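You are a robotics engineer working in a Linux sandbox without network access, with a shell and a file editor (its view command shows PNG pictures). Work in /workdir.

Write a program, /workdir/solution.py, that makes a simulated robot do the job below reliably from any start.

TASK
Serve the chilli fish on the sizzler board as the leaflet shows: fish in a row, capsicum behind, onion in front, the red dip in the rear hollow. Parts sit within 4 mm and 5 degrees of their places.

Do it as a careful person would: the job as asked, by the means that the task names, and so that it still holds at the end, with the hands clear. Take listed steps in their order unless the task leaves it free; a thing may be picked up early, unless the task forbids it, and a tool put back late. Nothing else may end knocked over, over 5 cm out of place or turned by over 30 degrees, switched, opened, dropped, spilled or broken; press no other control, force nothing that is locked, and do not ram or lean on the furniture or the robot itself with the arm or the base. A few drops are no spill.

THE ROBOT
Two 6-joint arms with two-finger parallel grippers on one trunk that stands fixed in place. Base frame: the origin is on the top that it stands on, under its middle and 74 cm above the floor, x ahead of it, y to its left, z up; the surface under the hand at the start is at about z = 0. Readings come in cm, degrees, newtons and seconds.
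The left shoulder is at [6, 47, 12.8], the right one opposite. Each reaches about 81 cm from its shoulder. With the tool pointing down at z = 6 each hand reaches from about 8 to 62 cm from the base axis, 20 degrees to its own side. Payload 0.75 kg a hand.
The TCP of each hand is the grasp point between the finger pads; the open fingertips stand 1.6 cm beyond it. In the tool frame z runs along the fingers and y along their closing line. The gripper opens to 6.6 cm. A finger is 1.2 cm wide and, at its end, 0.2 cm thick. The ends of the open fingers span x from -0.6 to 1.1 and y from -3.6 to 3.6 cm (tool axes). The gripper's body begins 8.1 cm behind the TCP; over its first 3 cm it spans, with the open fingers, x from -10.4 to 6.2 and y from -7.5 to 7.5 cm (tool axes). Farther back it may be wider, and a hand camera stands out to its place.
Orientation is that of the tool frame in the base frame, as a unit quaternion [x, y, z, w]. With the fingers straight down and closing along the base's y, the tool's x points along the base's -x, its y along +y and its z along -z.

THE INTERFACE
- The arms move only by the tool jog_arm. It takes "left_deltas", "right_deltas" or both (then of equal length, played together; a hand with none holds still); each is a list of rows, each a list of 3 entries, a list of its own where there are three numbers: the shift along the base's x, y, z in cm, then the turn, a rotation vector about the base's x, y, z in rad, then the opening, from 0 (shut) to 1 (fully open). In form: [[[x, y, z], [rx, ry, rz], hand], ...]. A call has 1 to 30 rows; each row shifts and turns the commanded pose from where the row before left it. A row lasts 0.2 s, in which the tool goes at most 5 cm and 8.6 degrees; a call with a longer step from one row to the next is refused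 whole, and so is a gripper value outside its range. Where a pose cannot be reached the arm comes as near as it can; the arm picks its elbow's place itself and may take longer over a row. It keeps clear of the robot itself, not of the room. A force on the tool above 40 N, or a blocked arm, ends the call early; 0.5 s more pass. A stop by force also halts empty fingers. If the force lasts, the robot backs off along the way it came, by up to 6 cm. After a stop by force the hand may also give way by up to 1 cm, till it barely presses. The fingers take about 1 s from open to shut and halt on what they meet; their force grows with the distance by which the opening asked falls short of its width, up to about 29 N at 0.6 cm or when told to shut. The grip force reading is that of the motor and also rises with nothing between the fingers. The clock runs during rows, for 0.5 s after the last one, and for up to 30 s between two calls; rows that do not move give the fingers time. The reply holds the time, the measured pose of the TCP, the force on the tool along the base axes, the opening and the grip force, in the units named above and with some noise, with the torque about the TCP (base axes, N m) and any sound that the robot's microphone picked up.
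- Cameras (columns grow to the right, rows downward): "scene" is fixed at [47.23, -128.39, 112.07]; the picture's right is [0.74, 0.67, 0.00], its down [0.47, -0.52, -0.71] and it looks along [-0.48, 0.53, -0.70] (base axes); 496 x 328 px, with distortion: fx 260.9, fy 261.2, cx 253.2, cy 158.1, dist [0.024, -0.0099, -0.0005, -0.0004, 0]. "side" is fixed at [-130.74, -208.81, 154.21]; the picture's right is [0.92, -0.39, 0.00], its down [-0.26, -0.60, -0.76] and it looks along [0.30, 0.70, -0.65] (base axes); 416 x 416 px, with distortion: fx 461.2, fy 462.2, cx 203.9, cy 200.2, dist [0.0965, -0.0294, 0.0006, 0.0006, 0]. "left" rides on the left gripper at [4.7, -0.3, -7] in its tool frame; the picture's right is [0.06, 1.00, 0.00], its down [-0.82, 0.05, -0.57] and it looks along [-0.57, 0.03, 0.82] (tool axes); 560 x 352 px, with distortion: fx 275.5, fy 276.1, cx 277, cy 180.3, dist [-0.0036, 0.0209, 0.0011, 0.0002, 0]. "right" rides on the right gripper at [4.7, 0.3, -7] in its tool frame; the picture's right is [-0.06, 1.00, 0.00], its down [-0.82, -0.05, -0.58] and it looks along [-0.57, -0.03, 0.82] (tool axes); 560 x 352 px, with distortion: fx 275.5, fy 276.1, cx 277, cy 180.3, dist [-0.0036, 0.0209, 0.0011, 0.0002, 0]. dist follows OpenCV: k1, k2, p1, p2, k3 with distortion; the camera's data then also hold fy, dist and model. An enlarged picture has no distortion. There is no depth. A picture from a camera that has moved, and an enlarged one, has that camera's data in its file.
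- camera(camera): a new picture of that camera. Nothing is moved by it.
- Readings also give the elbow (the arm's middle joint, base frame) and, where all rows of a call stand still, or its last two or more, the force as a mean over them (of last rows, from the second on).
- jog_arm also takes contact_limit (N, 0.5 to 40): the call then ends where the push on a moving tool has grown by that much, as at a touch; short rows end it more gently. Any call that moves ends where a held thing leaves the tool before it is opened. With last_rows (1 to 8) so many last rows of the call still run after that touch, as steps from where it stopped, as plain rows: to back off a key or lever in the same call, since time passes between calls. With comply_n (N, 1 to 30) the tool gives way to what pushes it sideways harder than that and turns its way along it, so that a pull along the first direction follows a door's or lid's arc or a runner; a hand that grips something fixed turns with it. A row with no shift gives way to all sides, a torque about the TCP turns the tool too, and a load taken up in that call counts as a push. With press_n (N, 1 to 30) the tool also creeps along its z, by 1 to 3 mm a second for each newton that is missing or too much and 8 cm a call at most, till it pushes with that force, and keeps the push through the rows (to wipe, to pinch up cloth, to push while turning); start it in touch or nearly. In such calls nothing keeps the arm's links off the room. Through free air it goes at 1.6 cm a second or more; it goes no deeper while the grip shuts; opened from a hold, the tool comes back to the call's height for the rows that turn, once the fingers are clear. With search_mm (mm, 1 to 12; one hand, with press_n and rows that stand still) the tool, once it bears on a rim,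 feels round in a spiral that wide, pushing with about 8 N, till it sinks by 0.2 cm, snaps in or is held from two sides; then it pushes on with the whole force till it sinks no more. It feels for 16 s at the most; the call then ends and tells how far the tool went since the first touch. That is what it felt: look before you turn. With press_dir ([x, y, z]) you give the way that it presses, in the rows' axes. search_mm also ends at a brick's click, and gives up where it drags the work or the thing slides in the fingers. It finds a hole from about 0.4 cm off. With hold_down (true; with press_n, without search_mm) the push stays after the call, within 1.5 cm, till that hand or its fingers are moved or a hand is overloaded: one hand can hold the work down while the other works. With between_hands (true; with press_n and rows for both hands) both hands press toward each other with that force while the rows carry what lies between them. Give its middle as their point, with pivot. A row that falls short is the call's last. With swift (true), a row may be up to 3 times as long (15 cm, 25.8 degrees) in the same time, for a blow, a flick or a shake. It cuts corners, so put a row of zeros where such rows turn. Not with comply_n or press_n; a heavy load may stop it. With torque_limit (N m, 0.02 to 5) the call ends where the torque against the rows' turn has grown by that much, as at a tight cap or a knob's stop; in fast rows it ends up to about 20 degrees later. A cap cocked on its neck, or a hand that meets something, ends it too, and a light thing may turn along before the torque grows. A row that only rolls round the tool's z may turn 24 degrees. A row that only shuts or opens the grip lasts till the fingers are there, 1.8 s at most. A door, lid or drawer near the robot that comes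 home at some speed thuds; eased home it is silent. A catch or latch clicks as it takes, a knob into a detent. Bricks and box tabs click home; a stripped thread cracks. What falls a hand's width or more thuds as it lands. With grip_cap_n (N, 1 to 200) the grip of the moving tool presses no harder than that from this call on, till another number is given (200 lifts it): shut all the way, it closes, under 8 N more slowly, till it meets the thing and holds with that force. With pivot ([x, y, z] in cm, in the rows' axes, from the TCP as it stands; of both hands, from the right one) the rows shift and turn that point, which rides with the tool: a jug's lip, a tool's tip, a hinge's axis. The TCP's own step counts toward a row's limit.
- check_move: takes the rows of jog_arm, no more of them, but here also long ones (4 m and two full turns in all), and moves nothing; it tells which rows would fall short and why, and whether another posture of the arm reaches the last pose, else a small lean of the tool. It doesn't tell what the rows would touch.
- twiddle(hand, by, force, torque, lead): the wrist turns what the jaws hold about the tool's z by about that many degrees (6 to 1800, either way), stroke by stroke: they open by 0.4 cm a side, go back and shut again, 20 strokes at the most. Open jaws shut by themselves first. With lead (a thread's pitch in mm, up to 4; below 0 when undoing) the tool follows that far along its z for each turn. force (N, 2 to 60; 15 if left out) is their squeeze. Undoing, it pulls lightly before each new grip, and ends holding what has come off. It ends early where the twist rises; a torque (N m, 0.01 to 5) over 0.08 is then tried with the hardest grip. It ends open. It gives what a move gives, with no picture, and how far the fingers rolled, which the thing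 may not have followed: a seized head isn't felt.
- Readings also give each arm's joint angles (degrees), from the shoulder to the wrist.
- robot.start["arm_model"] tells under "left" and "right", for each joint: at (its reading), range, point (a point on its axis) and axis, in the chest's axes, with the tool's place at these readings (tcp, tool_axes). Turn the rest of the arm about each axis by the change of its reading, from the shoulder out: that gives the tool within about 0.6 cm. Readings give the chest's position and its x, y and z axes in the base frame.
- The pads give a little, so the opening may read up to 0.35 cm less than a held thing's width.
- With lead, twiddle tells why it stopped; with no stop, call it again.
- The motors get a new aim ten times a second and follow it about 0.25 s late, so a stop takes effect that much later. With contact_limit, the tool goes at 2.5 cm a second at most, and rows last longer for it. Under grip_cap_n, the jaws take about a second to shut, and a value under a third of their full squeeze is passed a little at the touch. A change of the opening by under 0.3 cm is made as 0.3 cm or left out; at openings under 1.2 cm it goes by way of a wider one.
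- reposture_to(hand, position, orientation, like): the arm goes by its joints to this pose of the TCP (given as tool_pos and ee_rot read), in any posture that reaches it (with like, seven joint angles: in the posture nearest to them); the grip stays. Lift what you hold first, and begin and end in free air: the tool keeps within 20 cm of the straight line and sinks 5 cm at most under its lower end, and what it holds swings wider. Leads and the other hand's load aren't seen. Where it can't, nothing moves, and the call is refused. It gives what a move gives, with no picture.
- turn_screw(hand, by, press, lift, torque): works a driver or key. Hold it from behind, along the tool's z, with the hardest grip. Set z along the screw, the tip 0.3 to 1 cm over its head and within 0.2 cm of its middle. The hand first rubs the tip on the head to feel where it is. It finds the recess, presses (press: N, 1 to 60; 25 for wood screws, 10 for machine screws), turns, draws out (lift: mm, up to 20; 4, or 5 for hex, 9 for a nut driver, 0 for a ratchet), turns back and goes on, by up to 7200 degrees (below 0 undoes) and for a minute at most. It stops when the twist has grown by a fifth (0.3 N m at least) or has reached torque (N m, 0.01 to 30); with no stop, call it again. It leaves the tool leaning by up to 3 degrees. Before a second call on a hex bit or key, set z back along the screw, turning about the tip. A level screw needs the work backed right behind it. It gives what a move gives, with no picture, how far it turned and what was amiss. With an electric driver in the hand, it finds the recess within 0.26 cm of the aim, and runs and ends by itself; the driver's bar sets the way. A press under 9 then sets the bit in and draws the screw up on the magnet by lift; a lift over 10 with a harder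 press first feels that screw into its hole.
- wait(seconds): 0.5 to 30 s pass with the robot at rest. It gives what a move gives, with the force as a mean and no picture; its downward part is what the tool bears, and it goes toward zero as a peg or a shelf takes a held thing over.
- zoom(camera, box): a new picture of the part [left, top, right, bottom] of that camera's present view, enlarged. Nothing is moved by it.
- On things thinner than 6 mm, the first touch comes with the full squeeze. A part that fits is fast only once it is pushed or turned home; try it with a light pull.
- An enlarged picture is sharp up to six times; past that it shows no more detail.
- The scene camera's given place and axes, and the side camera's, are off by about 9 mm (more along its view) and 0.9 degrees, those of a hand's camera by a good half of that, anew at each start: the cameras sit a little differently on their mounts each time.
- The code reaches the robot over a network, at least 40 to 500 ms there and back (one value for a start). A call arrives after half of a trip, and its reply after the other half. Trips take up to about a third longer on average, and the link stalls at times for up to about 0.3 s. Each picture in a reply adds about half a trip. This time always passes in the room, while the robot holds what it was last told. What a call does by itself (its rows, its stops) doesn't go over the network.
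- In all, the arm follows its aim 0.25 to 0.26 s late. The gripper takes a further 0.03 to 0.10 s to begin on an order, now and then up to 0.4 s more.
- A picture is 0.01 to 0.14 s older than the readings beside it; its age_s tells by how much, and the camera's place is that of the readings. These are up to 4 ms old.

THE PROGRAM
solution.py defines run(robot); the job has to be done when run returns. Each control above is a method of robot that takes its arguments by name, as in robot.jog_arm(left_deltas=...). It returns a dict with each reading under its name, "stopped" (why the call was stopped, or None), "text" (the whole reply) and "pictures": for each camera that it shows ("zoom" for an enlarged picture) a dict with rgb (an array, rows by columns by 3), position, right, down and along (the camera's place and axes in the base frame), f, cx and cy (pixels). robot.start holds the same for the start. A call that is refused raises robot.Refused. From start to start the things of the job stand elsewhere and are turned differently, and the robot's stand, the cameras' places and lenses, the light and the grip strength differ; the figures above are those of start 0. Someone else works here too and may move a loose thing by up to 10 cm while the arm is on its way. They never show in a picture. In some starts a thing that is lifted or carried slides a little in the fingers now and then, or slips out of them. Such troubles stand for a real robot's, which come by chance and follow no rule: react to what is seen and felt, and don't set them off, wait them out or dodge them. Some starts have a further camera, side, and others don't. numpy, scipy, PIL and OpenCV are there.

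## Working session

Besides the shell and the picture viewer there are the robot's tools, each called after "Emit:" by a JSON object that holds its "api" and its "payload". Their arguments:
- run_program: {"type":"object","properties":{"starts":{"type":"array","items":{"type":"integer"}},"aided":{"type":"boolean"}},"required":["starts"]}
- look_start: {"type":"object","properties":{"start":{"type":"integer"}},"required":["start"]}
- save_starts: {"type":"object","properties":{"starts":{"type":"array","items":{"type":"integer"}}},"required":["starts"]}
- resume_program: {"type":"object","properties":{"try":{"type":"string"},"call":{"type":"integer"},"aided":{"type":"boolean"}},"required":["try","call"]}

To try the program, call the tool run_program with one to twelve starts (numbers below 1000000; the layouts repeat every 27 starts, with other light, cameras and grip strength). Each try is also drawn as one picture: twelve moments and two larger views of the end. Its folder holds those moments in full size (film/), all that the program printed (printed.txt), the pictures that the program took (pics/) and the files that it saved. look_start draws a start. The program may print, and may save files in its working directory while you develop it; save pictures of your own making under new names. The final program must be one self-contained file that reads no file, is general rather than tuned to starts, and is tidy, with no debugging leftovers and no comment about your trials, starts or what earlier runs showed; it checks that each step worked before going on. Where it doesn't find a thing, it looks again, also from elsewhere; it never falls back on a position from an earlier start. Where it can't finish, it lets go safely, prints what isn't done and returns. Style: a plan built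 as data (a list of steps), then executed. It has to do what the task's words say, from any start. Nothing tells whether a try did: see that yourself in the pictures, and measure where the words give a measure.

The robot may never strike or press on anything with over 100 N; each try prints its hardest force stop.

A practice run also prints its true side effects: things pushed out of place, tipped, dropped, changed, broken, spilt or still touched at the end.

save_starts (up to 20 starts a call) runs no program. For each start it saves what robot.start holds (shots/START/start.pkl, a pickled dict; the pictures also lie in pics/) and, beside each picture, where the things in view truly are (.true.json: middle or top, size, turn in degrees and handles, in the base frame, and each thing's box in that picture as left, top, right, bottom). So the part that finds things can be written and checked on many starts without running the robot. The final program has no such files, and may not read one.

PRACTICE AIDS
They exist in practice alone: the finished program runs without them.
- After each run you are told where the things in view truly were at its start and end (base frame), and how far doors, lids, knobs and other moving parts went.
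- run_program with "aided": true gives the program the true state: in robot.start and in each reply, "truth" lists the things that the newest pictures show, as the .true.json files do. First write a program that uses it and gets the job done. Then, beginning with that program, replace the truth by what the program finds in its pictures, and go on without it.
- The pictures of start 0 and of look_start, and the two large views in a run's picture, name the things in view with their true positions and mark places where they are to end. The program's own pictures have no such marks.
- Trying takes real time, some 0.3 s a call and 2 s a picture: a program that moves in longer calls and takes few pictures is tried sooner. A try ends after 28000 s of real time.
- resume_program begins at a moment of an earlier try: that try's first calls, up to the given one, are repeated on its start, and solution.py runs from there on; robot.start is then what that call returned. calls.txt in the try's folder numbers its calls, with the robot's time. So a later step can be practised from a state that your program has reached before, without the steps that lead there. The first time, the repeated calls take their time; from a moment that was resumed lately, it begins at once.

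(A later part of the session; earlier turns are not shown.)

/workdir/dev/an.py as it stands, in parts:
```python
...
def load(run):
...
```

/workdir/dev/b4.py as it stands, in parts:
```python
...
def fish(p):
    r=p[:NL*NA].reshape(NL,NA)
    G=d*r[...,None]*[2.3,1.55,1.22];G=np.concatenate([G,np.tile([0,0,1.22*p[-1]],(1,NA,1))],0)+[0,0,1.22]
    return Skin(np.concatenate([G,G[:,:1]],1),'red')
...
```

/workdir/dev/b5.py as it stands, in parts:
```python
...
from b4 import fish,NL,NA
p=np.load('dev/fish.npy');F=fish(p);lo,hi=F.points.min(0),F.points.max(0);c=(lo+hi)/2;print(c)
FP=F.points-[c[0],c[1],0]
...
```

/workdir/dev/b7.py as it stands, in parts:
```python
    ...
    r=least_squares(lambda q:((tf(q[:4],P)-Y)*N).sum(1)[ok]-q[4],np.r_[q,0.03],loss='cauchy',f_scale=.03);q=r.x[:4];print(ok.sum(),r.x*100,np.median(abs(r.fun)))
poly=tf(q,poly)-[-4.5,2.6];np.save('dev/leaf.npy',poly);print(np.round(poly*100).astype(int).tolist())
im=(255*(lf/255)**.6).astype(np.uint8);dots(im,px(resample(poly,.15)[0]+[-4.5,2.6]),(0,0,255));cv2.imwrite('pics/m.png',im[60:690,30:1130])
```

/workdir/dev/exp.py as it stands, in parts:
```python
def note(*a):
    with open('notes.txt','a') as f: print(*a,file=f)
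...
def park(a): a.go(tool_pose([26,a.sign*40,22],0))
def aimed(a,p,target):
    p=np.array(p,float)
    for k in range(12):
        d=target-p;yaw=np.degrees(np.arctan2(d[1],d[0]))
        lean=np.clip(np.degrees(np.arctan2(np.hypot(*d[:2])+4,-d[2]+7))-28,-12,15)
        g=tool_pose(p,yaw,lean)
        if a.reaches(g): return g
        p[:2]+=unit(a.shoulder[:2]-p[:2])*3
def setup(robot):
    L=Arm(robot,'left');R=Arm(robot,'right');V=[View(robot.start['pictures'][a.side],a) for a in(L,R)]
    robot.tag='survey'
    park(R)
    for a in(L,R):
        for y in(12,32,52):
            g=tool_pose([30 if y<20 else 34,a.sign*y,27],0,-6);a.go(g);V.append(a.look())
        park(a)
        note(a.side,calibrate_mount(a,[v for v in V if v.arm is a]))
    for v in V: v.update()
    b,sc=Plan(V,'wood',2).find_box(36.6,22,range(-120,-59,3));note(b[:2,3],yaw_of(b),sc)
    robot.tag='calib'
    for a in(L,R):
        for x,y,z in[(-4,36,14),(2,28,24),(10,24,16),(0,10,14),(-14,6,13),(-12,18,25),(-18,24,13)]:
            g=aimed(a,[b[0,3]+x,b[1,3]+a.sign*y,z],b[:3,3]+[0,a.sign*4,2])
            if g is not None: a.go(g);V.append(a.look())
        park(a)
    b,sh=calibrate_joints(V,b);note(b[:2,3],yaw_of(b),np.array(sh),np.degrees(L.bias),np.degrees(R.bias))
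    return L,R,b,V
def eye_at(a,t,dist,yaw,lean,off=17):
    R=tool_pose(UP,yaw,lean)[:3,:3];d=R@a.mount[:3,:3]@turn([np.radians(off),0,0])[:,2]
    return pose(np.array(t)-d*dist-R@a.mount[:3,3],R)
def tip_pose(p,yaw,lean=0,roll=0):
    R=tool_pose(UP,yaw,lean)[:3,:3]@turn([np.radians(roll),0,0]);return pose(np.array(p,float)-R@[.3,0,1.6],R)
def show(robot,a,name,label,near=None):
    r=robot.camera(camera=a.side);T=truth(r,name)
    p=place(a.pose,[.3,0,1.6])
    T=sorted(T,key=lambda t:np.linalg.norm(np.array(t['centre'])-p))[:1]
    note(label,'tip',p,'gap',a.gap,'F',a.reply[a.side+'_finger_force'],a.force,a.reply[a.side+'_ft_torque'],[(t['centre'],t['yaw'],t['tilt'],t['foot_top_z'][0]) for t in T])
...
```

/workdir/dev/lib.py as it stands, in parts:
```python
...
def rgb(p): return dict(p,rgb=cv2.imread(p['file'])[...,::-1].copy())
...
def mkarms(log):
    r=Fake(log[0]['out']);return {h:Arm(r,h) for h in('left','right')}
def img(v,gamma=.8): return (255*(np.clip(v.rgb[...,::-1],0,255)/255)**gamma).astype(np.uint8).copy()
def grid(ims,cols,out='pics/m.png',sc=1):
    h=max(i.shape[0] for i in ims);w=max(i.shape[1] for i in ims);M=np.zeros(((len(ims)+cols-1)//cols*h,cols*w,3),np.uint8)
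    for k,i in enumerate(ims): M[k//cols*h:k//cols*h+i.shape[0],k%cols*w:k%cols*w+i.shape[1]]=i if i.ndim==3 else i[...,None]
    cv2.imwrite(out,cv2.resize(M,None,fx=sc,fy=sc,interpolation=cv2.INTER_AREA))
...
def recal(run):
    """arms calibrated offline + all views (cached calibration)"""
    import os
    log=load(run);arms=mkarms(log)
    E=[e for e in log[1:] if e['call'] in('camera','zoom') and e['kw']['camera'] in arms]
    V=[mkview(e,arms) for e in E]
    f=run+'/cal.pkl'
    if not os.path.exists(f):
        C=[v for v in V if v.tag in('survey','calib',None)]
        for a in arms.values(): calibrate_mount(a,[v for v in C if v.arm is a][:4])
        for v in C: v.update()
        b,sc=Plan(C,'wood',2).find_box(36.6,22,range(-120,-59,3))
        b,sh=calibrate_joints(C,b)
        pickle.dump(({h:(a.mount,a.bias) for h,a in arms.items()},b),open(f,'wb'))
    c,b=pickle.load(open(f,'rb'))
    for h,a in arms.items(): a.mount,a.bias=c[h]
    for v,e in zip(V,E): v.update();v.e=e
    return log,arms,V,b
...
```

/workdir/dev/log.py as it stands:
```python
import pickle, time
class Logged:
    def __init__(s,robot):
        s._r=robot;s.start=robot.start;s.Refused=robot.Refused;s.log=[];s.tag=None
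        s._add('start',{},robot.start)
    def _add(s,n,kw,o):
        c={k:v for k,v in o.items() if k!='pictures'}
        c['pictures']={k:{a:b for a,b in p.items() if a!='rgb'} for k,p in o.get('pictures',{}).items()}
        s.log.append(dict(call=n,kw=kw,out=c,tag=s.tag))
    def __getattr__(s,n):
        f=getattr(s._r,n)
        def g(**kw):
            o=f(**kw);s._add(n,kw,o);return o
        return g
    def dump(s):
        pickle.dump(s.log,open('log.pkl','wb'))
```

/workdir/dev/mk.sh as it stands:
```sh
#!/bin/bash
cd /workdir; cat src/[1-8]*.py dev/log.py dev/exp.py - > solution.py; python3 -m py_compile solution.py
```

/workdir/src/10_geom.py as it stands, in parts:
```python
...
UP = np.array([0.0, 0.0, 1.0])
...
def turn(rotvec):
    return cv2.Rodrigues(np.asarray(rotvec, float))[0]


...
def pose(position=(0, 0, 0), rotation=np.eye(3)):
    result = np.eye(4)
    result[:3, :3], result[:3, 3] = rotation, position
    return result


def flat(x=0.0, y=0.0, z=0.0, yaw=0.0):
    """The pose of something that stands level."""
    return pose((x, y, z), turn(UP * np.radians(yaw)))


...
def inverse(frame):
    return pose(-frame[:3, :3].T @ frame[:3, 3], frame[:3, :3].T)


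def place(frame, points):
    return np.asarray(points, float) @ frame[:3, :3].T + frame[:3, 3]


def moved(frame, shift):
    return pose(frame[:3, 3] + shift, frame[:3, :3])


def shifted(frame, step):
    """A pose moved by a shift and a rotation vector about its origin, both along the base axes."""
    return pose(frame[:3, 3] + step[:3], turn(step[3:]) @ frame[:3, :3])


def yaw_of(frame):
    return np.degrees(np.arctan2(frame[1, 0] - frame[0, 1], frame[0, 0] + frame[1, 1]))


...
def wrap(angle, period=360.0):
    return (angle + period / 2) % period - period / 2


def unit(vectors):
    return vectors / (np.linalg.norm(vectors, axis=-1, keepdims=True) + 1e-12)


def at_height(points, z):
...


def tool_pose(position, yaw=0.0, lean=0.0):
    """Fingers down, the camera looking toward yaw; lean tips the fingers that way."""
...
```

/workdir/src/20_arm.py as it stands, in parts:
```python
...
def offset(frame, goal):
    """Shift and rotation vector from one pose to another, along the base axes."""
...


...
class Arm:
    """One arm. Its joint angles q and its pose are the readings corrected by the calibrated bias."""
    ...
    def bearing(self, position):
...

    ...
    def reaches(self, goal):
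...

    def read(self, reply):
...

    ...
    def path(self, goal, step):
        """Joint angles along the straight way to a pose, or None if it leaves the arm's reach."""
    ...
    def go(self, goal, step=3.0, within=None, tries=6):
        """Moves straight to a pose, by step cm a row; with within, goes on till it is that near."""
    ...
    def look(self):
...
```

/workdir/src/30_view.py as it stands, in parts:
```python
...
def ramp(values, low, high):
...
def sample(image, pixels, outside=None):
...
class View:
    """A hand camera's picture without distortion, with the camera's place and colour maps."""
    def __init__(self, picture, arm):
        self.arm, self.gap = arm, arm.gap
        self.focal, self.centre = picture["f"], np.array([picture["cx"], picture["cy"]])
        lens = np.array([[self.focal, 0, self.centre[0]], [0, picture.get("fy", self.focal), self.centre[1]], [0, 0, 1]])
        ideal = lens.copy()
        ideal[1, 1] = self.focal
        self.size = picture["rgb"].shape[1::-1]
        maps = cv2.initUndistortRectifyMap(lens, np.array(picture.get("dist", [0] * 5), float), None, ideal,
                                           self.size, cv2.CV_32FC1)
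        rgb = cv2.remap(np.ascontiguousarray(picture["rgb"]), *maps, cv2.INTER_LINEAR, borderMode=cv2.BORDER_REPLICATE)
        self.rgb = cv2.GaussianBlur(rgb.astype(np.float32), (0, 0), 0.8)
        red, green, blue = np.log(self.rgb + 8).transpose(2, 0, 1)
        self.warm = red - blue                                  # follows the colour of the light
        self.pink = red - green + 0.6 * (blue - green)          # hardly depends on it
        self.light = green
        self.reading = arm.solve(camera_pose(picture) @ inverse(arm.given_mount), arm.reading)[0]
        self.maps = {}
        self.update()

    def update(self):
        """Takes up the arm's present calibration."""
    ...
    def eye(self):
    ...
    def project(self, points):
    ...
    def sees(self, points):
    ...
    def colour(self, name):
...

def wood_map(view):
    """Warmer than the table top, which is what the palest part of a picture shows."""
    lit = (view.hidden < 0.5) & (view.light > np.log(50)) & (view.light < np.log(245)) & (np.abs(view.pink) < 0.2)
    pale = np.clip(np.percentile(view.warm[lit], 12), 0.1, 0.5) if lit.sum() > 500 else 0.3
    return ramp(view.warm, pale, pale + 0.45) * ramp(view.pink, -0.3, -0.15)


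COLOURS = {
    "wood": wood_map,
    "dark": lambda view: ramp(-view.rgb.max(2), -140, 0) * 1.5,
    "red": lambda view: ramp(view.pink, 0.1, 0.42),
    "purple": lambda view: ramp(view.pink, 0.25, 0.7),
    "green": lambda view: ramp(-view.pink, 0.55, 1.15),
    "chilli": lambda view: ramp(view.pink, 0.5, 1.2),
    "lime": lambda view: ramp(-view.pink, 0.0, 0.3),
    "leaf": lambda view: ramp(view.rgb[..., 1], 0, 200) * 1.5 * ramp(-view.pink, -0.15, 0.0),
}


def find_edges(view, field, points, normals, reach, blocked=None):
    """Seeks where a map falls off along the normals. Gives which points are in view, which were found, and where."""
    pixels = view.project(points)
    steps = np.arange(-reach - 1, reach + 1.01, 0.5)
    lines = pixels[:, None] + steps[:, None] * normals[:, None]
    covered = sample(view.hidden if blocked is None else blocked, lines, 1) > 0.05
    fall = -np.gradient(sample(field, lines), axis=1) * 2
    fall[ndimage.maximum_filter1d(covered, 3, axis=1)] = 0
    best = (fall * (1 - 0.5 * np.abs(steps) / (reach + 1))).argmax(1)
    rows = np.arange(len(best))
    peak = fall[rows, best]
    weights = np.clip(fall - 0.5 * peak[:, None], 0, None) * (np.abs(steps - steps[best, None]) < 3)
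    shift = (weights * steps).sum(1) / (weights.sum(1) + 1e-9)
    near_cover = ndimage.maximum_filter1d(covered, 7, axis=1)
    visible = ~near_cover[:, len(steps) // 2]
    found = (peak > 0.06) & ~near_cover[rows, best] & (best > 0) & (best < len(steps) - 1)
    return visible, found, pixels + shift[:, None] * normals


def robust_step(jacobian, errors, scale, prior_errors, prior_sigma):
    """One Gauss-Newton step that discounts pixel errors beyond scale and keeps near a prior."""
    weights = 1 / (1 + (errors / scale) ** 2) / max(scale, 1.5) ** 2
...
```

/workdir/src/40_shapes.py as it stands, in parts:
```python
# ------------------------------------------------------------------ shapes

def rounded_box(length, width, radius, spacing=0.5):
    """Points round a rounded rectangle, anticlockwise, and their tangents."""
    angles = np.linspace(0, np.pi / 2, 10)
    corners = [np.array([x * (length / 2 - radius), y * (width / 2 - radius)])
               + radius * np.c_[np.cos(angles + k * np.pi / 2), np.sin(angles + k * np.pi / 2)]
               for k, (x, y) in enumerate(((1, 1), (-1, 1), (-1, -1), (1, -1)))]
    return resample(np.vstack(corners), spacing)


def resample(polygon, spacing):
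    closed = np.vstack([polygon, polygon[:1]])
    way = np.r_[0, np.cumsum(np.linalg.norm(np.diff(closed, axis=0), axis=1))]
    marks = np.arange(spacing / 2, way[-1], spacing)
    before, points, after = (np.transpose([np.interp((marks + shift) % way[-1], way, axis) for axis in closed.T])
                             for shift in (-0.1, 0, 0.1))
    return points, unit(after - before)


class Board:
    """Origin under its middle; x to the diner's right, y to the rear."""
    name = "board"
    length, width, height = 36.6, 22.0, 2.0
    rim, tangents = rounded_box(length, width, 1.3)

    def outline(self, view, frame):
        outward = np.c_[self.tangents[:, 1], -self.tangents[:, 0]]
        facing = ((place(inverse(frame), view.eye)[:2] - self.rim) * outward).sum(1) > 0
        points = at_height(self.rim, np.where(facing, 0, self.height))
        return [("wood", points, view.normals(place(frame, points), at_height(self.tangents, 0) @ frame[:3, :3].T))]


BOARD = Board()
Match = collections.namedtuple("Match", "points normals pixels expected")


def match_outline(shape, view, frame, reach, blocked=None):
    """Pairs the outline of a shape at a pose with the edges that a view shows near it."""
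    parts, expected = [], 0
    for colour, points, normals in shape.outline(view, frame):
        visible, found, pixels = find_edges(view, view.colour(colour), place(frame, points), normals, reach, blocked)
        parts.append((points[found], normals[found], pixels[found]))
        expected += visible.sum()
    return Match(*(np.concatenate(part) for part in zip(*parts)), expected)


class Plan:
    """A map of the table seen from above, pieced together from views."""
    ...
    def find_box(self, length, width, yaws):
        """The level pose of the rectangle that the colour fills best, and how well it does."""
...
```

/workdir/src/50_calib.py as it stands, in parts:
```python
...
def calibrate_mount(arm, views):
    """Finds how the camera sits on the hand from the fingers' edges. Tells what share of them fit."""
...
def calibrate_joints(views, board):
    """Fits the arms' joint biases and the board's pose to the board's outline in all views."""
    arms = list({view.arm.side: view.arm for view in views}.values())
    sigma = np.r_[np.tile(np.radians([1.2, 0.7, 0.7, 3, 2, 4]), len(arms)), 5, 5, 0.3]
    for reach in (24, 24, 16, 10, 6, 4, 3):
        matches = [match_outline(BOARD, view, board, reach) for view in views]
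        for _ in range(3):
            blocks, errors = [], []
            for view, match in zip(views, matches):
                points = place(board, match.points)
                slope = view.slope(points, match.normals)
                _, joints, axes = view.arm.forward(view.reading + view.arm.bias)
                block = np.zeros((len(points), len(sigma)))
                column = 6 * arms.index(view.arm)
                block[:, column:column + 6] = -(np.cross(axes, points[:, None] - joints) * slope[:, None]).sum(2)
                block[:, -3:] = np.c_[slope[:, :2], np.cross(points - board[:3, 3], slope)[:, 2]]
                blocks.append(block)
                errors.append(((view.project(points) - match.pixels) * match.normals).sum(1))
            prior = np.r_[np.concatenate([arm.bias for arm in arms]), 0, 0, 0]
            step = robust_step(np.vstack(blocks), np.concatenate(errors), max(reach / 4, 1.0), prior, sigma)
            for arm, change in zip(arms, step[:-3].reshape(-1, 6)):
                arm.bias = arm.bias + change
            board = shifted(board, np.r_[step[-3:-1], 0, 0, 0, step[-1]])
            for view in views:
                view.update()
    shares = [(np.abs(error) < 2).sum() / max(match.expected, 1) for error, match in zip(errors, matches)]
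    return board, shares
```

View /workdir/pics/m.png

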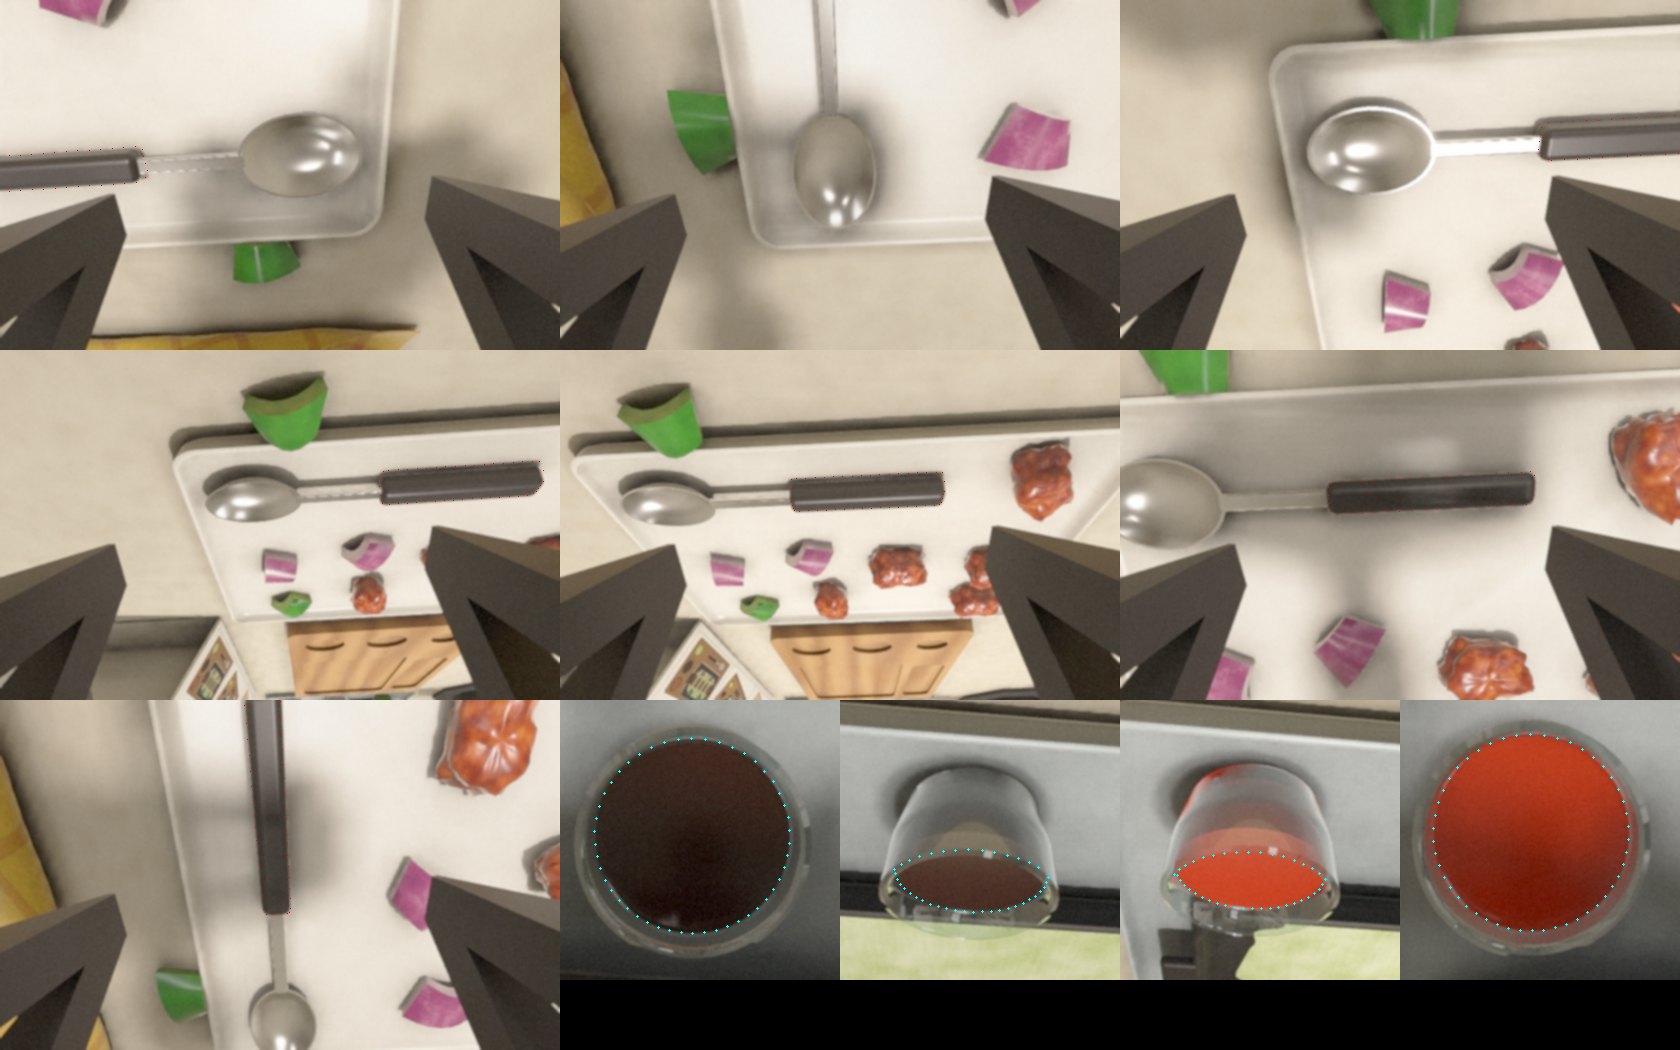

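```bash
cd /workdir; cat > dev/b1.py <<'E'
from lib import *
log,arms,V,b=recal('runs/011_start25')
D=[v for v in V if v.tag=='dish'];print(len(D))
F=[v for v in V if v.tag=='fish'];O=[v for v in V if v.tag=='onion'];C=[v for v in V if v.tag=='capsicum']
grid([img(v,.6) for v in [D[0],D[2],D[29],D[30],D[33],D[37],D[38],D[41],F[9],F[11],F[12],F[17],C[0],C[2],C[3],O[3]]],4,sc=.7)
E
python3 dev/b1.py
```

```text
43
```

View /workdir/pics/m.png

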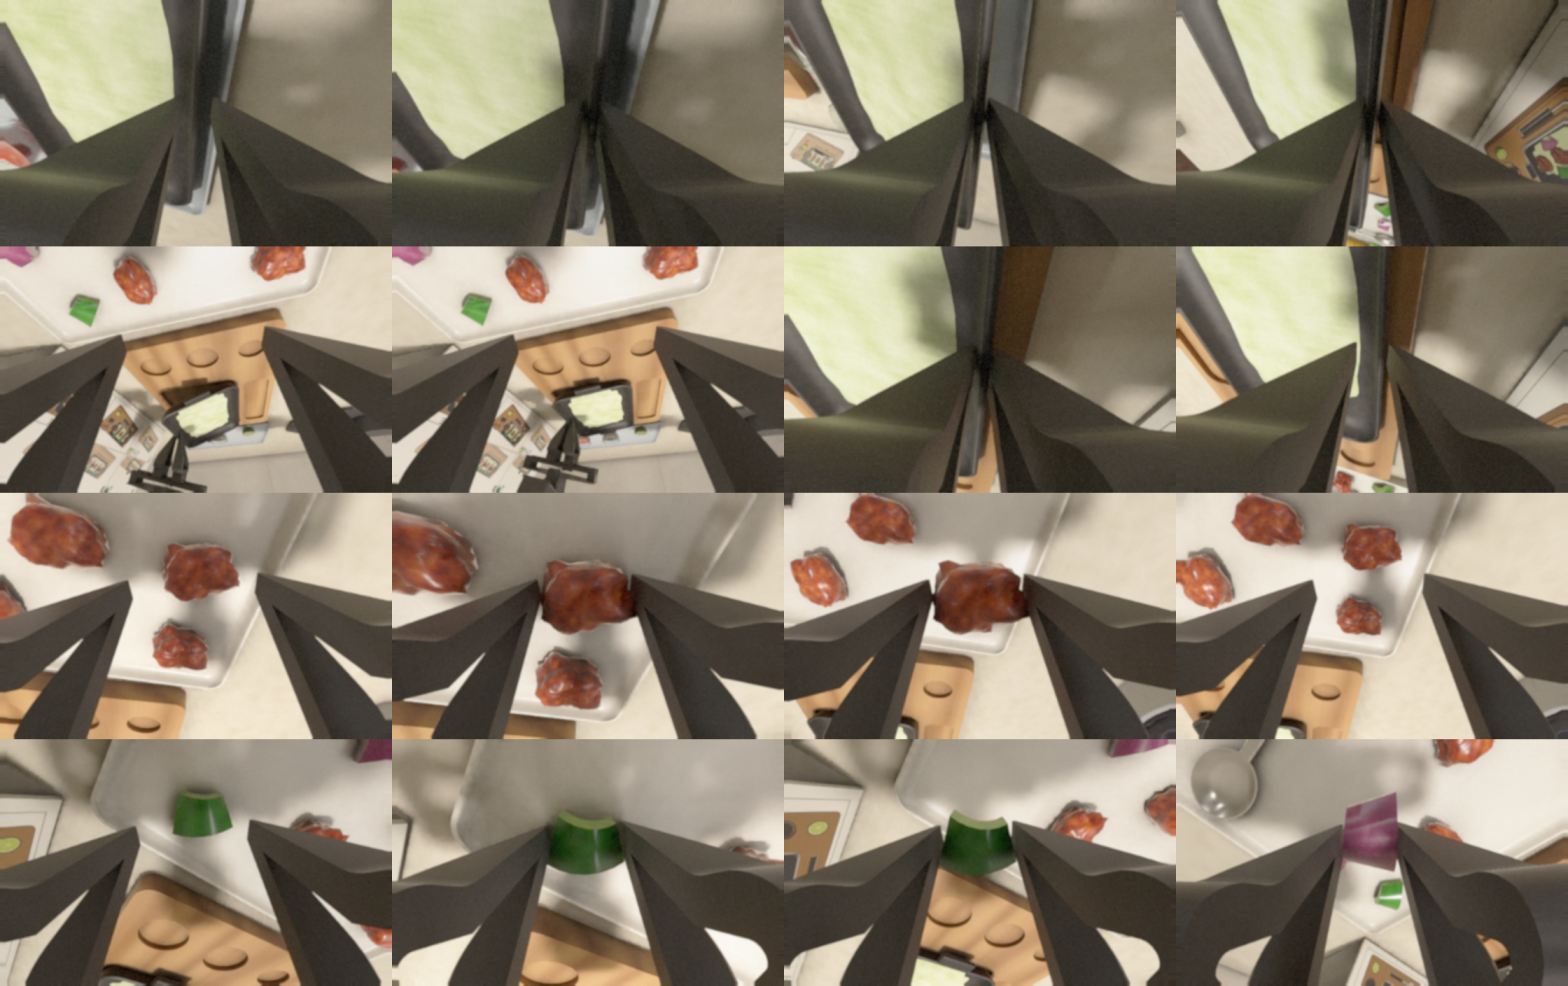

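```bash
cd /workdir; cat > dev/b1.py <<'E'
from lib import *
log=load('runs/011_start25');A=mkarms(log)
for a in A.values():
    print(np.degrees(a.rest),np.degrees(a.range).tolist());print(a.points);print(a.axes);print(a.tool)
    print(np.linalg.norm(a.points[2]-a.points[1]),np.linalg.norm(a.points[4]-a.points[2]),place(inverse(a.tool),a.points[4]))
E
python3 dev/b1.py | head -24
dev/mk.sh <<'E'
def main(robot):
    R=Arm(robot,'right');R.go(tool_pose([32,-47,10],0));first=True
    for lean_r in(0,-15):
      for yaw in(0,45,90,135,165,-60,-120):
        out=[]
        for r in(20,18,17,16,15,14):
            g=tip_pose([6+r,-47,.8],yaw);g=pose(g[:3,3],turn([0,-np.radians(lean_r),0])@g[:3,:3]);g=moved(g,np.array([6+r,-47,.8])-place(g,[.3,0,1.6]))
            s=offset(R.pose,g);o=robot.check_move(right_deltas=[[list(s[:3]),list(s[3:]),.8]])
            if first or (r==14 and yaw==0): note({k:v for k,v in o.items() if k not in('pictures','truth')});first=False
            out.append((r,int(R.reaches(g)),o['text'][-70:] if r==0 else len(o['text'])))
        note(lean_r,yaw,out)
E
```

```text
[ 49.15   1.61  70.31   0.03 108.67  49.11] [[-175.0, 175.0], [-104.0, 70.0], [2.0, 178.0], [-175.0, 175.0], [-105.00000000000001, 126.0], [-175.0, 175.0]]
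[[ 5.99 46.99  7.99]
 [ 5.99 46.99 12.79]
 [10.43 41.85 42.61]
 [22.87 27.47 48.82]
 [29.09 20.28 51.92]
 [29.01 20.36 41.45]]
[[ 0.     0.    -1.   ]
 [ 0.756  0.654  0.   ]
 [ 0.756  0.654  0.   ]
 [-0.622  0.719 -0.31 ]
 [ 0.756  0.654 -0.   ]
 [ 0.007 -0.008  1.   ]]
[[-1.     0.    -0.006 28.95 ]
 [ 0.     1.     0.007 20.43 ]
 [ 0.006  0.007 -1.    31.95 ]
 [ 0.     0.     0.     1.   ]]
30.583747317815714 30.002276580286374 [ -0.012  -0.    -19.971]
[52.85 21.61 62.82 -0.06 96.19 52.84] [[-175.0, 175.0], [-104.0, 70.0], [2.0, 178.0], [-175.0, 175.0], [-105.00000000000001, 126.0], [-175.0, 175.0]]
[[  5.99 -47.01   7.99]
 [  5.99 -47.01  12.79]
 [ 16.01 -33.79  38.49]
 [ 28.03 -17.92  40.43]
 [ 34.04  -9.99  41.4 ]
```

Emit:
{"api": "run_program", "payload": {"starts": [25]}}

```text
start 25: the program ran to its end; ended at 15 s after 85 calls; force stops 0; side effects: none; picture: runs/012_start25/film.png
truly, at the start (base frame, cm): wooden sizzler board middle [35.7, 17.0, 1.0], turned -88.0 degrees; black sizzler dish middle [37.3, 54.8, 1.4], turned 0.0 degrees; glazed chilli fish piece middle [27.0, -8.3, 1.6], turned -10.0 degrees; glazed chilli fish piece middle [27.2, -14.7, 1.6], turned 15.0 degrees; glazed chilli fish piece middle [27.4, -24.0, 1.6], turned -64.0 degrees; glazed chilli fish piece middle [39.9, -9.3, 1.6], turned 93.0 degrees; glazed chilli fish piece middle [34.5, -15.0, 1.6], turned -5.0 degrees; capsicum chunk middle [46.8, -7.5, 1.3], turned 38.0 degrees; capsicum chunk middle [46.6, -28.6, 0.9], turned -173.0 degrees; red onion chunk middle [41.2, -16.3, 1.3], turned 51.0 degrees; red onion chunk middle [47.5, -14.5, 1.3], turned -100.0 degrees; glass of chilli dip middle [47.0, 43.3, 2.1], turned -90.0 degrees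; glass of soy dip middle [38.0, 43.3, 2.1], turned -90.0 degrees; lime half middle [28.7, 43.4, 1.5], turned -90.0 degrees; black handled serving spoon middle [42.0, -23.3, 1.1], turned -180.0 degrees; white food tray middle [37.5, -15.5, 0.7], turned -90.0 degrees
truly, at the end (base frame, cm): wooden sizzler board middle [35.7, 17.0, 1.0], turned -88.0 degrees; black sizzler dish middle [37.3, 54.8, 1.4], turned 0.0 degrees; glazed chilli fish piece middle [27.0, -8.3, 1.6], turned -10.0 degrees; glazed chilli fish piece middle [27.2, -14.7, 1.6], turned 15.0 degrees; glazed chilli fish piece middle [27.4, -24.0, 1.6], turned -64.0 degrees; glazed chilli fish piece middle [39.9, -9.3, 1.6], turned 93.0 degrees; glazed chilli fish piece middle [34.5, -15.0, 1.6], turned -5.0 degrees; capsicum chunk middle [46.8, -7.5, 1.3], turned 38.0 degrees; capsicum chunk middle [46.6, -28.6, 0.9], turned -173.0 degrees; red onion chunk middle [41.2, -16.3, 1.3], turned 51.0 degrees; red onion chunk middle [47.5, -14.5, 1.3], turned -100.0 degrees; glass of chilli dip middle [47.0, 43.3, 2.1], turned -90.0 degrees; glass of soy dip middle [38.0, 43.3, 2.1], turned -90.0 degrees; lime half middle [28.7, 43.4, 1.5], turned -90.0 degrees; black handled serving spoon middle [42.0, -23.3, 1.1], turned -180.0 degrees; yellow napkin middle [36.1, -41.0, 0.6], its own corners [[28.7, -40.8, 0.1], [18.4, -50.4, 0.2], [37.1, -34.7, 0.2], [55.5, -34.3, 0.9]], 54% lying open
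```

```bash
cd /workdir; cat runs/012_start25/notes.txt
```

```text
{'stopped': None, 'text': 'every row is in reach', 'every row is in reach': ''}
{'stopped': None, 'text': 'every row is in reach', 'every row is in reach': ''}
0 0 [(20, 1, 21), (18, 1, 21), (17, 1, 21), (16, 1, 21), (15, 1, 21), (14, 0, 21)]
0 45 [(20, 1, 21), (18, 1, 21), (17, 1, 21), (16, 1, 242), (15, 1, 242), (14, 0, 162)]
0 90 [(20, 1, 21), (18, 1, 21), (17, 1, 21), (16, 1, 243), (15, 1, 241), (14, 0, 163)]
0 135 [(20, 1, 21), (18, 1, 21), (17, 1, 242), (16, 1, 241), (15, 0, 243), (14, 0, 163)]
0 165 [(20, 1, 21), (18, 1, 21), (17, 1, 21), (16, 1, 21), (15, 0, 242), (14, 0, 242)]
0 -60 [(20, 1, 21), (18, 1, 21), (17, 1, 241), (16, 1, 241), (15, 1, 243), (14, 0, 163)]
0 -120 [(20, 1, 21), (18, 1, 21), (17, 1, 240), (16, 1, 242), (15, 1, 242), (14, 0, 163)]
{'stopped': None, 'text': 'every row is in reach', 'every row is in reach': ''}
-15 0 [(20, 1, 21), (18, 1, 21), (17, 1, 21), (16, 1, 21), (15, 1, 21), (14, 1, 21)]
-15 45 [(20, 1, 21), (18, 1, 21), (17, 1, 21), (16, 1, 21), (15, 1, 21), (14, 1, 242)]
-15 90 [(20, 1, 21), (18, 1, 21), (17, 1, 21), (16, 1, 21), (15, 1, 242), (14, 1, 163)]
-15 135 [(20, 1, 21), (18, 1, 21), (17, 1, 21), (16, 1, 21), (15, 1, 242), (14, 1, 241)]
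-15 165 [(20, 1, 21), (18, 1, 21), (17, 1, 21), (16, 1, 21), (15, 1, 21), (14, 1, 21)]
-15 -60 [(20, 1, 21), (18, 1, 21), (17, 1, 21), (16, 1, 21), (15, 1, 241), (14, 1, 162)]
-15 -120 [(20, 1, 21), (18, 1, 21), (17, 1, 21), (16, 1, 21), (15, 1, 241), (14, 1, 242)]
```

```bash
cd /workdir; rm src/45_skin.py; python3 - <<'E'
import numpy as np,cv2,textwrap
p=np.load('dev/fish.npy');R=np.round(p[:320].reshape(8,40)*100).astype(int)
rows='\n'.join('    '+' '.join('%3d'%v for v in r[k:k+20]) for r in R for k in(0,20))
poly=np.load('dev/leaf.npy')/0.9919
poly=cv2.approxPolyDP(np.float32(poly),.045,True)[:,0];print(len(poly),cv2.contourArea(poly,True),p[-1])
leaf='\n'.join('    '+'  '.join('%4d %4d'%tuple(np.round(q*100)) for q in poly[k:k+10]) for k in range(0,len(poly),10))
open('src/40_shapes.py','w').write('''# ------------------------------------------------------------------ shapes
# Each shape's origin lies under its middle. outline() tells what a view should show of its edge:
# points of the shape, and their outward normals in the picture.

def table(text, columns):
    return np.array(text.split(), float).reshape(-1, columns) / 100


def circle(radius, count=48):
    angles = np.linspace(0, 2 * np.pi, count + 1)
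    return radius * np.c_[np.cos(angles), np.sin(angles)]


def resample(polygon, spacing):
    """Evenly spaced points round a polygon, and their tangents."""
    closed = np.vstack([polygon, polygon[:1]])
    way = np.r_[0, np.cumsum(np.linalg.norm(np.diff(closed, axis=0), axis=1))]
    marks = np.arange(spacing / 2, way[-1], spacing)
    before, points, after = (np.transpose([np.interp((marks + shift) %% way[-1], way, axis) for axis in closed.T])
                             for shift in (-0.1, 0, 0.1))
    return points, unit(after - before)


def rounded_box(length, width, radius):
    arcs = [circle(radius, 32)[8 * k:8 * k + 9] + [x * (length / 2 - radius), y * (width / 2 - radius)]
            for k, (x, y) in enumerate(((1, 1), (-1, 1), (-1, -1), (1, -1)))]
    return np.vstack(arcs)


def prism(polygon, low, high):
    return np.vstack([at_height(polygon, low), at_height(polygon, high)])


def block(x, y, z):
    return np.stack(np.meshgrid(x, y, z), -1).reshape(-1, 3).astype(float)


def walls(length, width, thickness, height):
    x, y = length / 2, width / 2
    return [block(xs, ys, (0, height)) for side in (1, -1)
            for xs, ys in (((-x, x), (side * y, side * (y - thickness))), ((side * x, side * (x - thickness)), (-y, y)))]


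def toward_eye(points, eye, z):
    """Where the lines from points to the eye pass the level z."""
    return points + (eye - points) * ((z - points[:, 2:]) / (eye[2] - points[:, 2:]))


class Patch:
    """A level patch of one colour."""

    def __init__(self, polygon, z, colour, spacing=0.5):
        points, tangents = resample(polygon, spacing)
        self.points, self.tangents, self.colour = at_height(points, z), at_height(tangents, 0), colour

    def shown(self, eye):
        return self.points, self.tangents

    def outline(self, view, frame):
        points, tangents = self.shown(place(inverse(frame), view.eye))
        return points, view.normals(place(frame, points), tangents @ frame[:3, :3].T)


class Slab(Patch):
    """An upright slab: of a side that faces the camera, the lower edge bounds it."""

    def shown(self, eye):
        facing = ((eye - self.points) * np.cross(self.tangents, UP)).sum(1) > 0
        return self.points * np.where(facing[:, None], [1, 1, 0], 1), self.tangents


class Leaf(Patch):
    """The cabbage leaf, as far as the dish's wall lets it show."""

    def shown(self, eye):
        clear = (np.abs(toward_eye(self.points, eye, 2.0)[:, :2]) < [11.0, 6.6]).all(1)
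        return self.points[clear], self.tangents[clear]


class Dip(Patch):
    """The surface of a dip, as far as it shows through the mouth of its glass."""
    radius, level, top = 2.43, 2.5, 3.4

    def __init__(self, mouth, colour):
        super().__init__(circle(self.radius), self.level, colour, 0.3)
        self.mouth, self.rim = mouth, Patch(circle(mouth), self.top, colour, 0.3)

    def shown(self, eye):
        far = np.hypot(*toward_eye(self.points, eye, self.top)[:, :2].T) < self.mouth
        near = np.hypot(*toward_eye(self.rim.points, eye, self.level)[:, :2].T) < self.radius
        return np.r_[self.points[far], self.rim.points[near]], np.r_[self.tangents[far], self.rim.tangents[near]]


class Skin:
    """A curved surface of one colour: a grid whose rows run anticlockwise and follow each other upward."""

    def __init__(self, grid, colour):
        self.points, self.colour = np.reshape(grid, (-1, 3)), colour
        index = np.arange(len(self.points)).reshape(np.shape(grid)[:2])
        self.faces = np.stack([index[:-1, :-1], index[:-1, 1:], index[1:, 1:], index[1:, :-1]], -1).reshape(-1, 4)

    def outline(self, view, frame):
        pixels, count = np.clip(view.project(place(frame, self.points)), -2000, 2000), len(self.points)
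        first, second = (pixels[self.faces[:, k + 2]] - pixels[self.faces[:, k]] for k in (0, 1))
        faces = self.faces[first[:, 0] * second[:, 1] < first[:, 1] * second[:, 0]]
        mask = np.zeros(view.size[::-1], np.uint8)
        for corners in np.int32(np.round(pixels * 16))[faces]:
            cv2.fillConvexPoly(mask, corners, 1, shift=4)
        start, end = faces.ravel(), np.roll(faces, -1, 1).ravel()
        along = pixels[end] - pixels[start]
        normals = unit(along @ [[0, 1], [-1, 0]])
        keep = ~np.isin(start * count + end, end * count + start) & (np.linalg.norm(along, axis=1) > 0.5)
        keep &= sample(mask, (pixels[start] + pixels[end]) / 2 + 2 * normals, 0) == 0
        return (self.points[start[keep]] + self.points[end[keep]]) / 2, normals[keep]


# A fish piece's radii as shares of an ellipsoid's: 40 round each of 8 latitudes.
FISH_RADII = table("""
%s
""", 40)

LEAF_EDGE = table("""
%s
""", 2)


def fish_skin():
    latitudes = np.radians([-42, -28, -12, 4, 19, 33, 48, 66, 90])
    radii = np.pad(np.r_[FISH_RADII, np.full((1, 40), %.2f)], ((0, 0), (0, 1)), "wrap")
    sphere = np.array([at_height(circle(np.cos(angle), 40), np.sin(angle)) for angle in latitudes])
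    return Skin(sphere * radii[..., None] * [2.3, 1.55, 1.22] + [0.04, 0.08, 1.22], "red")


CHUNK_CORNERS = np.array([[-1.23, -0.93], [1.21, -1.23], [-1.905, 0.99], [1.905, 1.23]])


def chunk_skin(colour):
    """The skin of a vegetable chunk arches over its four corners."""
    narrow, wide = (np.linspace(*ends, 13) for ends in (CHUNK_CORNERS[:2], CHUNK_CORNERS[2:]))
    arch = 1.705 - 0.885 * np.linspace(-1, 1, 13) ** 2
    return Skin([at_height(row, arch) for row in np.linspace(narrow, wide, 8)], colour)


def lime_skin():
    profile = (1.32, 0), (1.72, 0.6), (1.92, 1.3), (2.03, 2.1), (0, 2.1)
    return Skin([at_height(circle(radius), z) for radius, z in profile], "lime")


def handle_skin():
    square = resample(np.array([[-20, -4], [20, -4], [20, 4], [-20, 4]]), 2)[0] / [20, 4]
    square = np.vstack([square, square[:1]])
    profile = (0.08, 0), (0, 0.2), (0, 1.22), (0.15, 1.42), (0.665, 1.42)
    return Skin([at_height(square * [4.335 - inset, 0.665 - inset] + [5.035, 0], z) for inset, z in profile], "dark")


BOARD_SHAPE = Slab(rounded_box(36.6, 22.0, 1.3), 2.0, "wood")
TRAY_SHAPE = Patch(rounded_box(24.0, 30.0, 1.6), 1.3, "pale")
BOWL_SHAPE = Patch(circle(1.0) * [2.7, 1.9] + [-6.7, 0], 1.0, "light")


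'''%(rows,leaf,p[-1]))
s=open('src/30_view.py').read()
a=s.index('def wood_map');b=s.index('def find_edges')
s=s[:a]+'''def wood_map(view):
    """Warmer than the table top, which is what the palest part of a picture shows."""
    lit = (view.hidden < 0.5) & (view.light > np.log(50)) & (view.light < np.log(245)) & (np.abs(view.pink) < 0.2)
    pale = np.clip(np.percentile(view.warm[lit], 12), 0.1, 0.5) if lit.sum() > 500 else 0.3
    return ramp(view.warm, pale, pale + 0.45) * ramp(view.pink, -0.3, -0.15)


def closed(field, size=9):
    """Fills the streaks that highlights cut into a colour."""
    kernel = cv2.getStructuringElement(cv2.MORPH_ELLIPSE, (size, size))
    return cv2.morphologyEx(field, cv2.MORPH_CLOSE, kernel)


def deep_map(view):
    """Much darker than what lies round it."""
    return ramp(closed(view.light, 61) - view.light, 0.4, 0.8)


def band(values, low, high, soft=0.05):
    return ramp(values, low - soft, low + soft) * ramp(-values, -high - soft, -high + soft)


COLOURS = {
    # Maps that fall off sharply at a thing's edge.
    "wood": wood_map,
    "pale": lambda view: ramp(-cv2.GaussianBlur(view.warm, (0, 0), 1), -0.65, 0) * 5,
    "dark": lambda view: ramp(-view.rgb.max(2), -140, 0) * 1.5,
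    "red": lambda view: closed(ramp(view.pink, 0.1, 0.42)),
    "purple": lambda view: closed(ramp(view.pink, 0.25, 0.7)),
    "green": lambda view: closed(ramp(-view.pink, 0.55, 1.15)),
    "bright red": lambda view: ramp(view.pink, 0.5, 0.95),
    "lime": lambda view: ramp(-view.pink, 0.0, 0.3),
    "leaf": lambda view: ramp(view.rgb[..., 1], 0, 200) * 1.5 * ramp(-view.pink, -0.15, 0.0),
    # Maps that tell the kinds of things apart.
    "is tray": lambda view: 0.5 + 3 * (0.3 - np.clip(view.warm, 0, 0.5)) * (np.abs(view.pink) < 0.15),
    "is leaf": lambda view: band(view.pink, -0.7, -0.08, 0.03),
    "is fish": lambda view: closed(ramp(view.pink, 0.25, 0.35) * ramp(view.yellow, 0.0, 0.1), 5),
    "is capsicum": lambda view: closed(ramp(-view.pink, 0.7, 0.9), 5),
    "is onion": lambda view: closed(ramp(view.pink, 0.35, 0.5) * ramp(-view.yellow, -0.05, 0.05), 5),
    "is chilli": lambda view: ramp(view.pink, 0.7, 0.85) * ramp(view.yellow, 0.0, 0.1),
    "is soy": lambda view: deep_map(view) * band(view.pink, 0.1, 0.45),
    "is lime": lambda view: closed(band(view.pink, -1.0, -0.12, 0.03), 5),
    "is handle": lambda view: deep_map(view) * band(view.pink, -0.15, 0.15),
    "is cloth": lambda view: ramp(view.yellow, 0.6, 0.8) * band(view.pink, -0.7, 0.2),
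}


'''+s[b:]
s=s.replace("        self.light = green\n","        self.yellow = green - blue\n        self.light = green\n")
open('src/30_view.py','w').write(s)
s=open('src/50_calib.py').read()
s=s.replace("match_outline(BOARD, view, board, reach)","match_outline(BOARD_SHAPE, view, board, reach)")
open('src/50_calib.py','w').write(s)
E
cat > src/45_sight.py <<'E'
# ------------------------------------------------------------------ finding and measuring

Match = collections.namedtuple("Match", "points normals pixels expected")
Fit = collections.namedtuple("Fit", "frame share count")


def match_outline(shape, view, frame, reach, blocked=None):
    """Pairs the outline of a shape at a pose with the edges that a view shows near it."""
    points, normals = shape.outline(view, frame)
    visible, found, pixels = find_edges(view, view.colour(shape.colour), place(frame, points), normals, reach, blocked)
    return Match(points[found], normals[found], pixels[found], visible.sum())


def cover(view, clouds):
    """The pixels behind the fingers and behind other things, which are given as convex clouds of points."""
    mask = np.zeros(view.hidden.shape, np.uint8)
    for cloud in clouds:
        if view.local(cloud)[:, 2].min() > 1:
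            cv2.fillConvexPoly(mask, cv2.convexHull(np.int32(np.clip(view.project(cloud), -2000, 2000))), 1)
    return np.maximum(view.hidden, cv2.dilate(mask, np.ones((5, 5), np.uint8)))


def fit(shape, views, guess, sigma, reach=0.5, others=()):
    """The pose at which a shape's outline lies on the edges in some views, within reach cm of a guess.

    sigma tells how far the guess may be off: three shifts and three turns (rad). The result
    also tells what share of the outline in view fits, and how many points that is.
    """
    frame = guess
    scales = [view.focal / np.linalg.norm(view.eye - guess[:3, 3]) for view in views]
    covers = [cover(view, others) for view in views]
    for width in (reach, reach, reach / 2, min(reach / 3, 0.2), 0.12):
        reaches = [max(3, round(width * scale)) for scale in scales]
        matches = [match_outline(shape, view, frame, *rest) for view, *rest in zip(views, reaches, covers)]
        for _ in range(2):
            blocks, errors = [], []
            for view, match in zip(views, matches):
                points = place(frame, match.points)
                slope = view.slope(points, match.normals)
                blocks.append(np.c_[slope, np.cross(points - frame[:3, 3], slope)])
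                errors.append(((view.project(points) - match.pixels) * match.normals).sum(1))
            errors = np.concatenate(errors)
            frame = shifted(frame, robust_step(np.vstack(blocks), errors, max(reaches) / 3, offset(guess, frame), sigma))
    count = np.exp(-0.5 * (errors / max(1.3, 0.06 * max(scales))) ** 2).sum()
    return Fit(frame, count / max(sum(match.expected for match in matches), 20), count)


def edge_strength(shape, views, frame):
    """How clearly an outline shows as an edge, whether the inside is the darker or the lighter."""
    strengths = [0.0]
    for view in views:
        points, normals = shape.outline(view, frame)
        points = place(frame, points)
        steps = np.arange(-4, 4.1)[:, None] * view.focal / np.linalg.norm(view.eye - frame[:3, 3]) / 12
        lines = view.project(points)[:, None] + steps * normals[:, None]
        strengths += list(np.abs(np.diff(sample(view.light, lines))).max(1)[view.sees(points)])
    return np.percentile(strengths, 35)


class Overhead:
    """A map of one colour seen from above, pieced together from views."""
    cell = 0.4
    xs, ys = np.arange(8, 62, cell), np.arange(-72, 76, cell)

    def __init__(self, views, colour, z):
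        self.grid = np.stack([*np.meshgrid(self.xs, self.ys), np.full((len(self.ys), len(self.xs)), z)], -1)
        total, self.seen = np.zeros(self.grid.shape[:2]), np.zeros(self.grid.shape[:2])
        for view in views:
            pixels = view.project(self.grid)
            steep = np.clip(unit(view.eye - self.grid)[..., 2] - 0.45, 0, 1)
            weight = (sample(view.hidden, pixels, 1) < 0.5) * steep ** 4
            total += weight * sample(view.colour(colour), pixels)
            self.seen += weight
        self.value = total / (self.seen + 1e-12)

    def find(self, length, width, yaws=(0,), border=1.2, count=1):
        """The level poses at which the colour best fills a box and not its border, each with its score up to 1."""
        votes = ((2 * self.value - 1) * (self.seen > 1e-7)).astype(np.float32)
        half = int((np.hypot(length, width) / 2 + border) / self.cell) + 2
        grid = np.stack(np.meshgrid(*[np.arange(-half, half + 1) * self.cell] * 2), -1)
        radius, scores = min(length / 2, width / 2, 2.5), []
        for yaw in yaws:
            local = np.abs(grid @ flat(yaw=yaw)[:2, :2]) - [length / 2 - radius, width / 2 - radius]
            beyond = np.linalg.norm(np.maximum(local, 0), axis=-1) + np.minimum(local.max(-1), 0) - radius
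            inside, outside = (beyond < 0) & (beyond > -3), (beyond > border / 3) & (beyond < border * 4 / 3)
            kernel = np.float32(inside / inside.sum() - outside / outside.sum()) / 2
            scores.append(cv2.filter2D(votes, -1, kernel, borderType=cv2.BORDER_CONSTANT))
        best, turns, found = np.max(scores, 0), np.argmax(scores, 0), []
        for _ in range(count):
            spot = np.unravel_index(best.argmax(), best.shape)
            found.append((flat(*self.grid[spot][:2], 0, yaws[turns[spot]]), best[spot]))
            best[np.linalg.norm(self.grid - self.grid[spot], axis=-1) < max(2.6, length / 2)] = -1
        return found


E
python3 - <<'E'
s=open('/workdir/dev/exp.py').read()
a=s.index('def setup');b=s.index('def eye_at')
s=s[:a]+'''def setup(robot):
    L=Arm(robot,'left');R=Arm(robot,'right');V=[View(robot.start['pictures'][a.side],a) for a in(L,R)]
    robot.tag='survey'
    park(R)
    for a in(L,R):
        for x,y in((27,14),(39,16),(41,34),(27,32),(27,52),(41,52)):
            g=tool_pose([x,a.sign*y,23],0,-6);a.go(g);V.append(a.look())
        park(a)
        note(a.side,calibrate_mount(a,[v for v in V if v.arm is a]))
    for v in V: v.update()
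    b,sc=Overhead(V,'wood',2).find(36.6,22,range(-120,-59,3))[0];note(b[:2,3],yaw_of(b),sc)
    robot.tag='calib'
    for a in(L,R):
        for x,y,z in[(-4,36,14),(2,28,24),(10,24,16),(0,10,14),(-14,6,13),(-12,18,25),(-18,24,13)]:
            g=aimed(a,[b[0,3]+x,b[1,3]+a.sign*y,z],b[:3,3]+[0,a.sign*4,2])
            if g is not None: a.go(g);V.append(a.look())
        park(a)
    b,sh=calibrate_joints(V,b);note(b[:2,3],yaw_of(b),np.array(sh),np.degrees(L.bias),np.degrees(R.bias))
    return L,R,b,V
'''+s[b:]
open('/workdir/dev/exp.py','w').write(s)
s=open('/workdir/dev/lib.py').read()
s=s.replace("b,sc=Plan(C,'wood',2).find_box(36.6,22,range(-120,-59,3))","b,sc=Overhead(C,'wood',2).find(36.6,22,range(-120,-59,3))[0]").replace("if v.arm is a][:4])","if v.arm is a][:6])")
open('/workdir/dev/lib.py','w').write(s)
E
dev/mk.sh <<'E'
def main(robot):
    L,R,b,V=setup(robot)
    T=robot.camera(camera='scene')['truth']
    for a,names in((R,('fish','chunk','spoon')),(L,('glass','lime','dish'))):
        for t in T:
            if any(n in t['name'] for n in names):
                robot.tag='near:'+json.dumps(t);c=np.array(t['centre']);y=a.bearing(c)
                if 'spoon' in t['name']: c=place(flat(*c,t['yaw']),[1,0,0]);y=y+wrap(t['yaw']+90-y,180)
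                h=18 if 'dish' in t['name'] else 10 if 'spoon' in t['name'] else 6
                for lean in(0,10,20):
                    g=eye_at(a,c,h+9,y,lean,12)
                    if a.reaches(g) and a.path(g,3) is not None: a.go(g);a.look();break
        park(a)
import json
E
```

```text
55 181.8238135028358 0.9509056624975589
```

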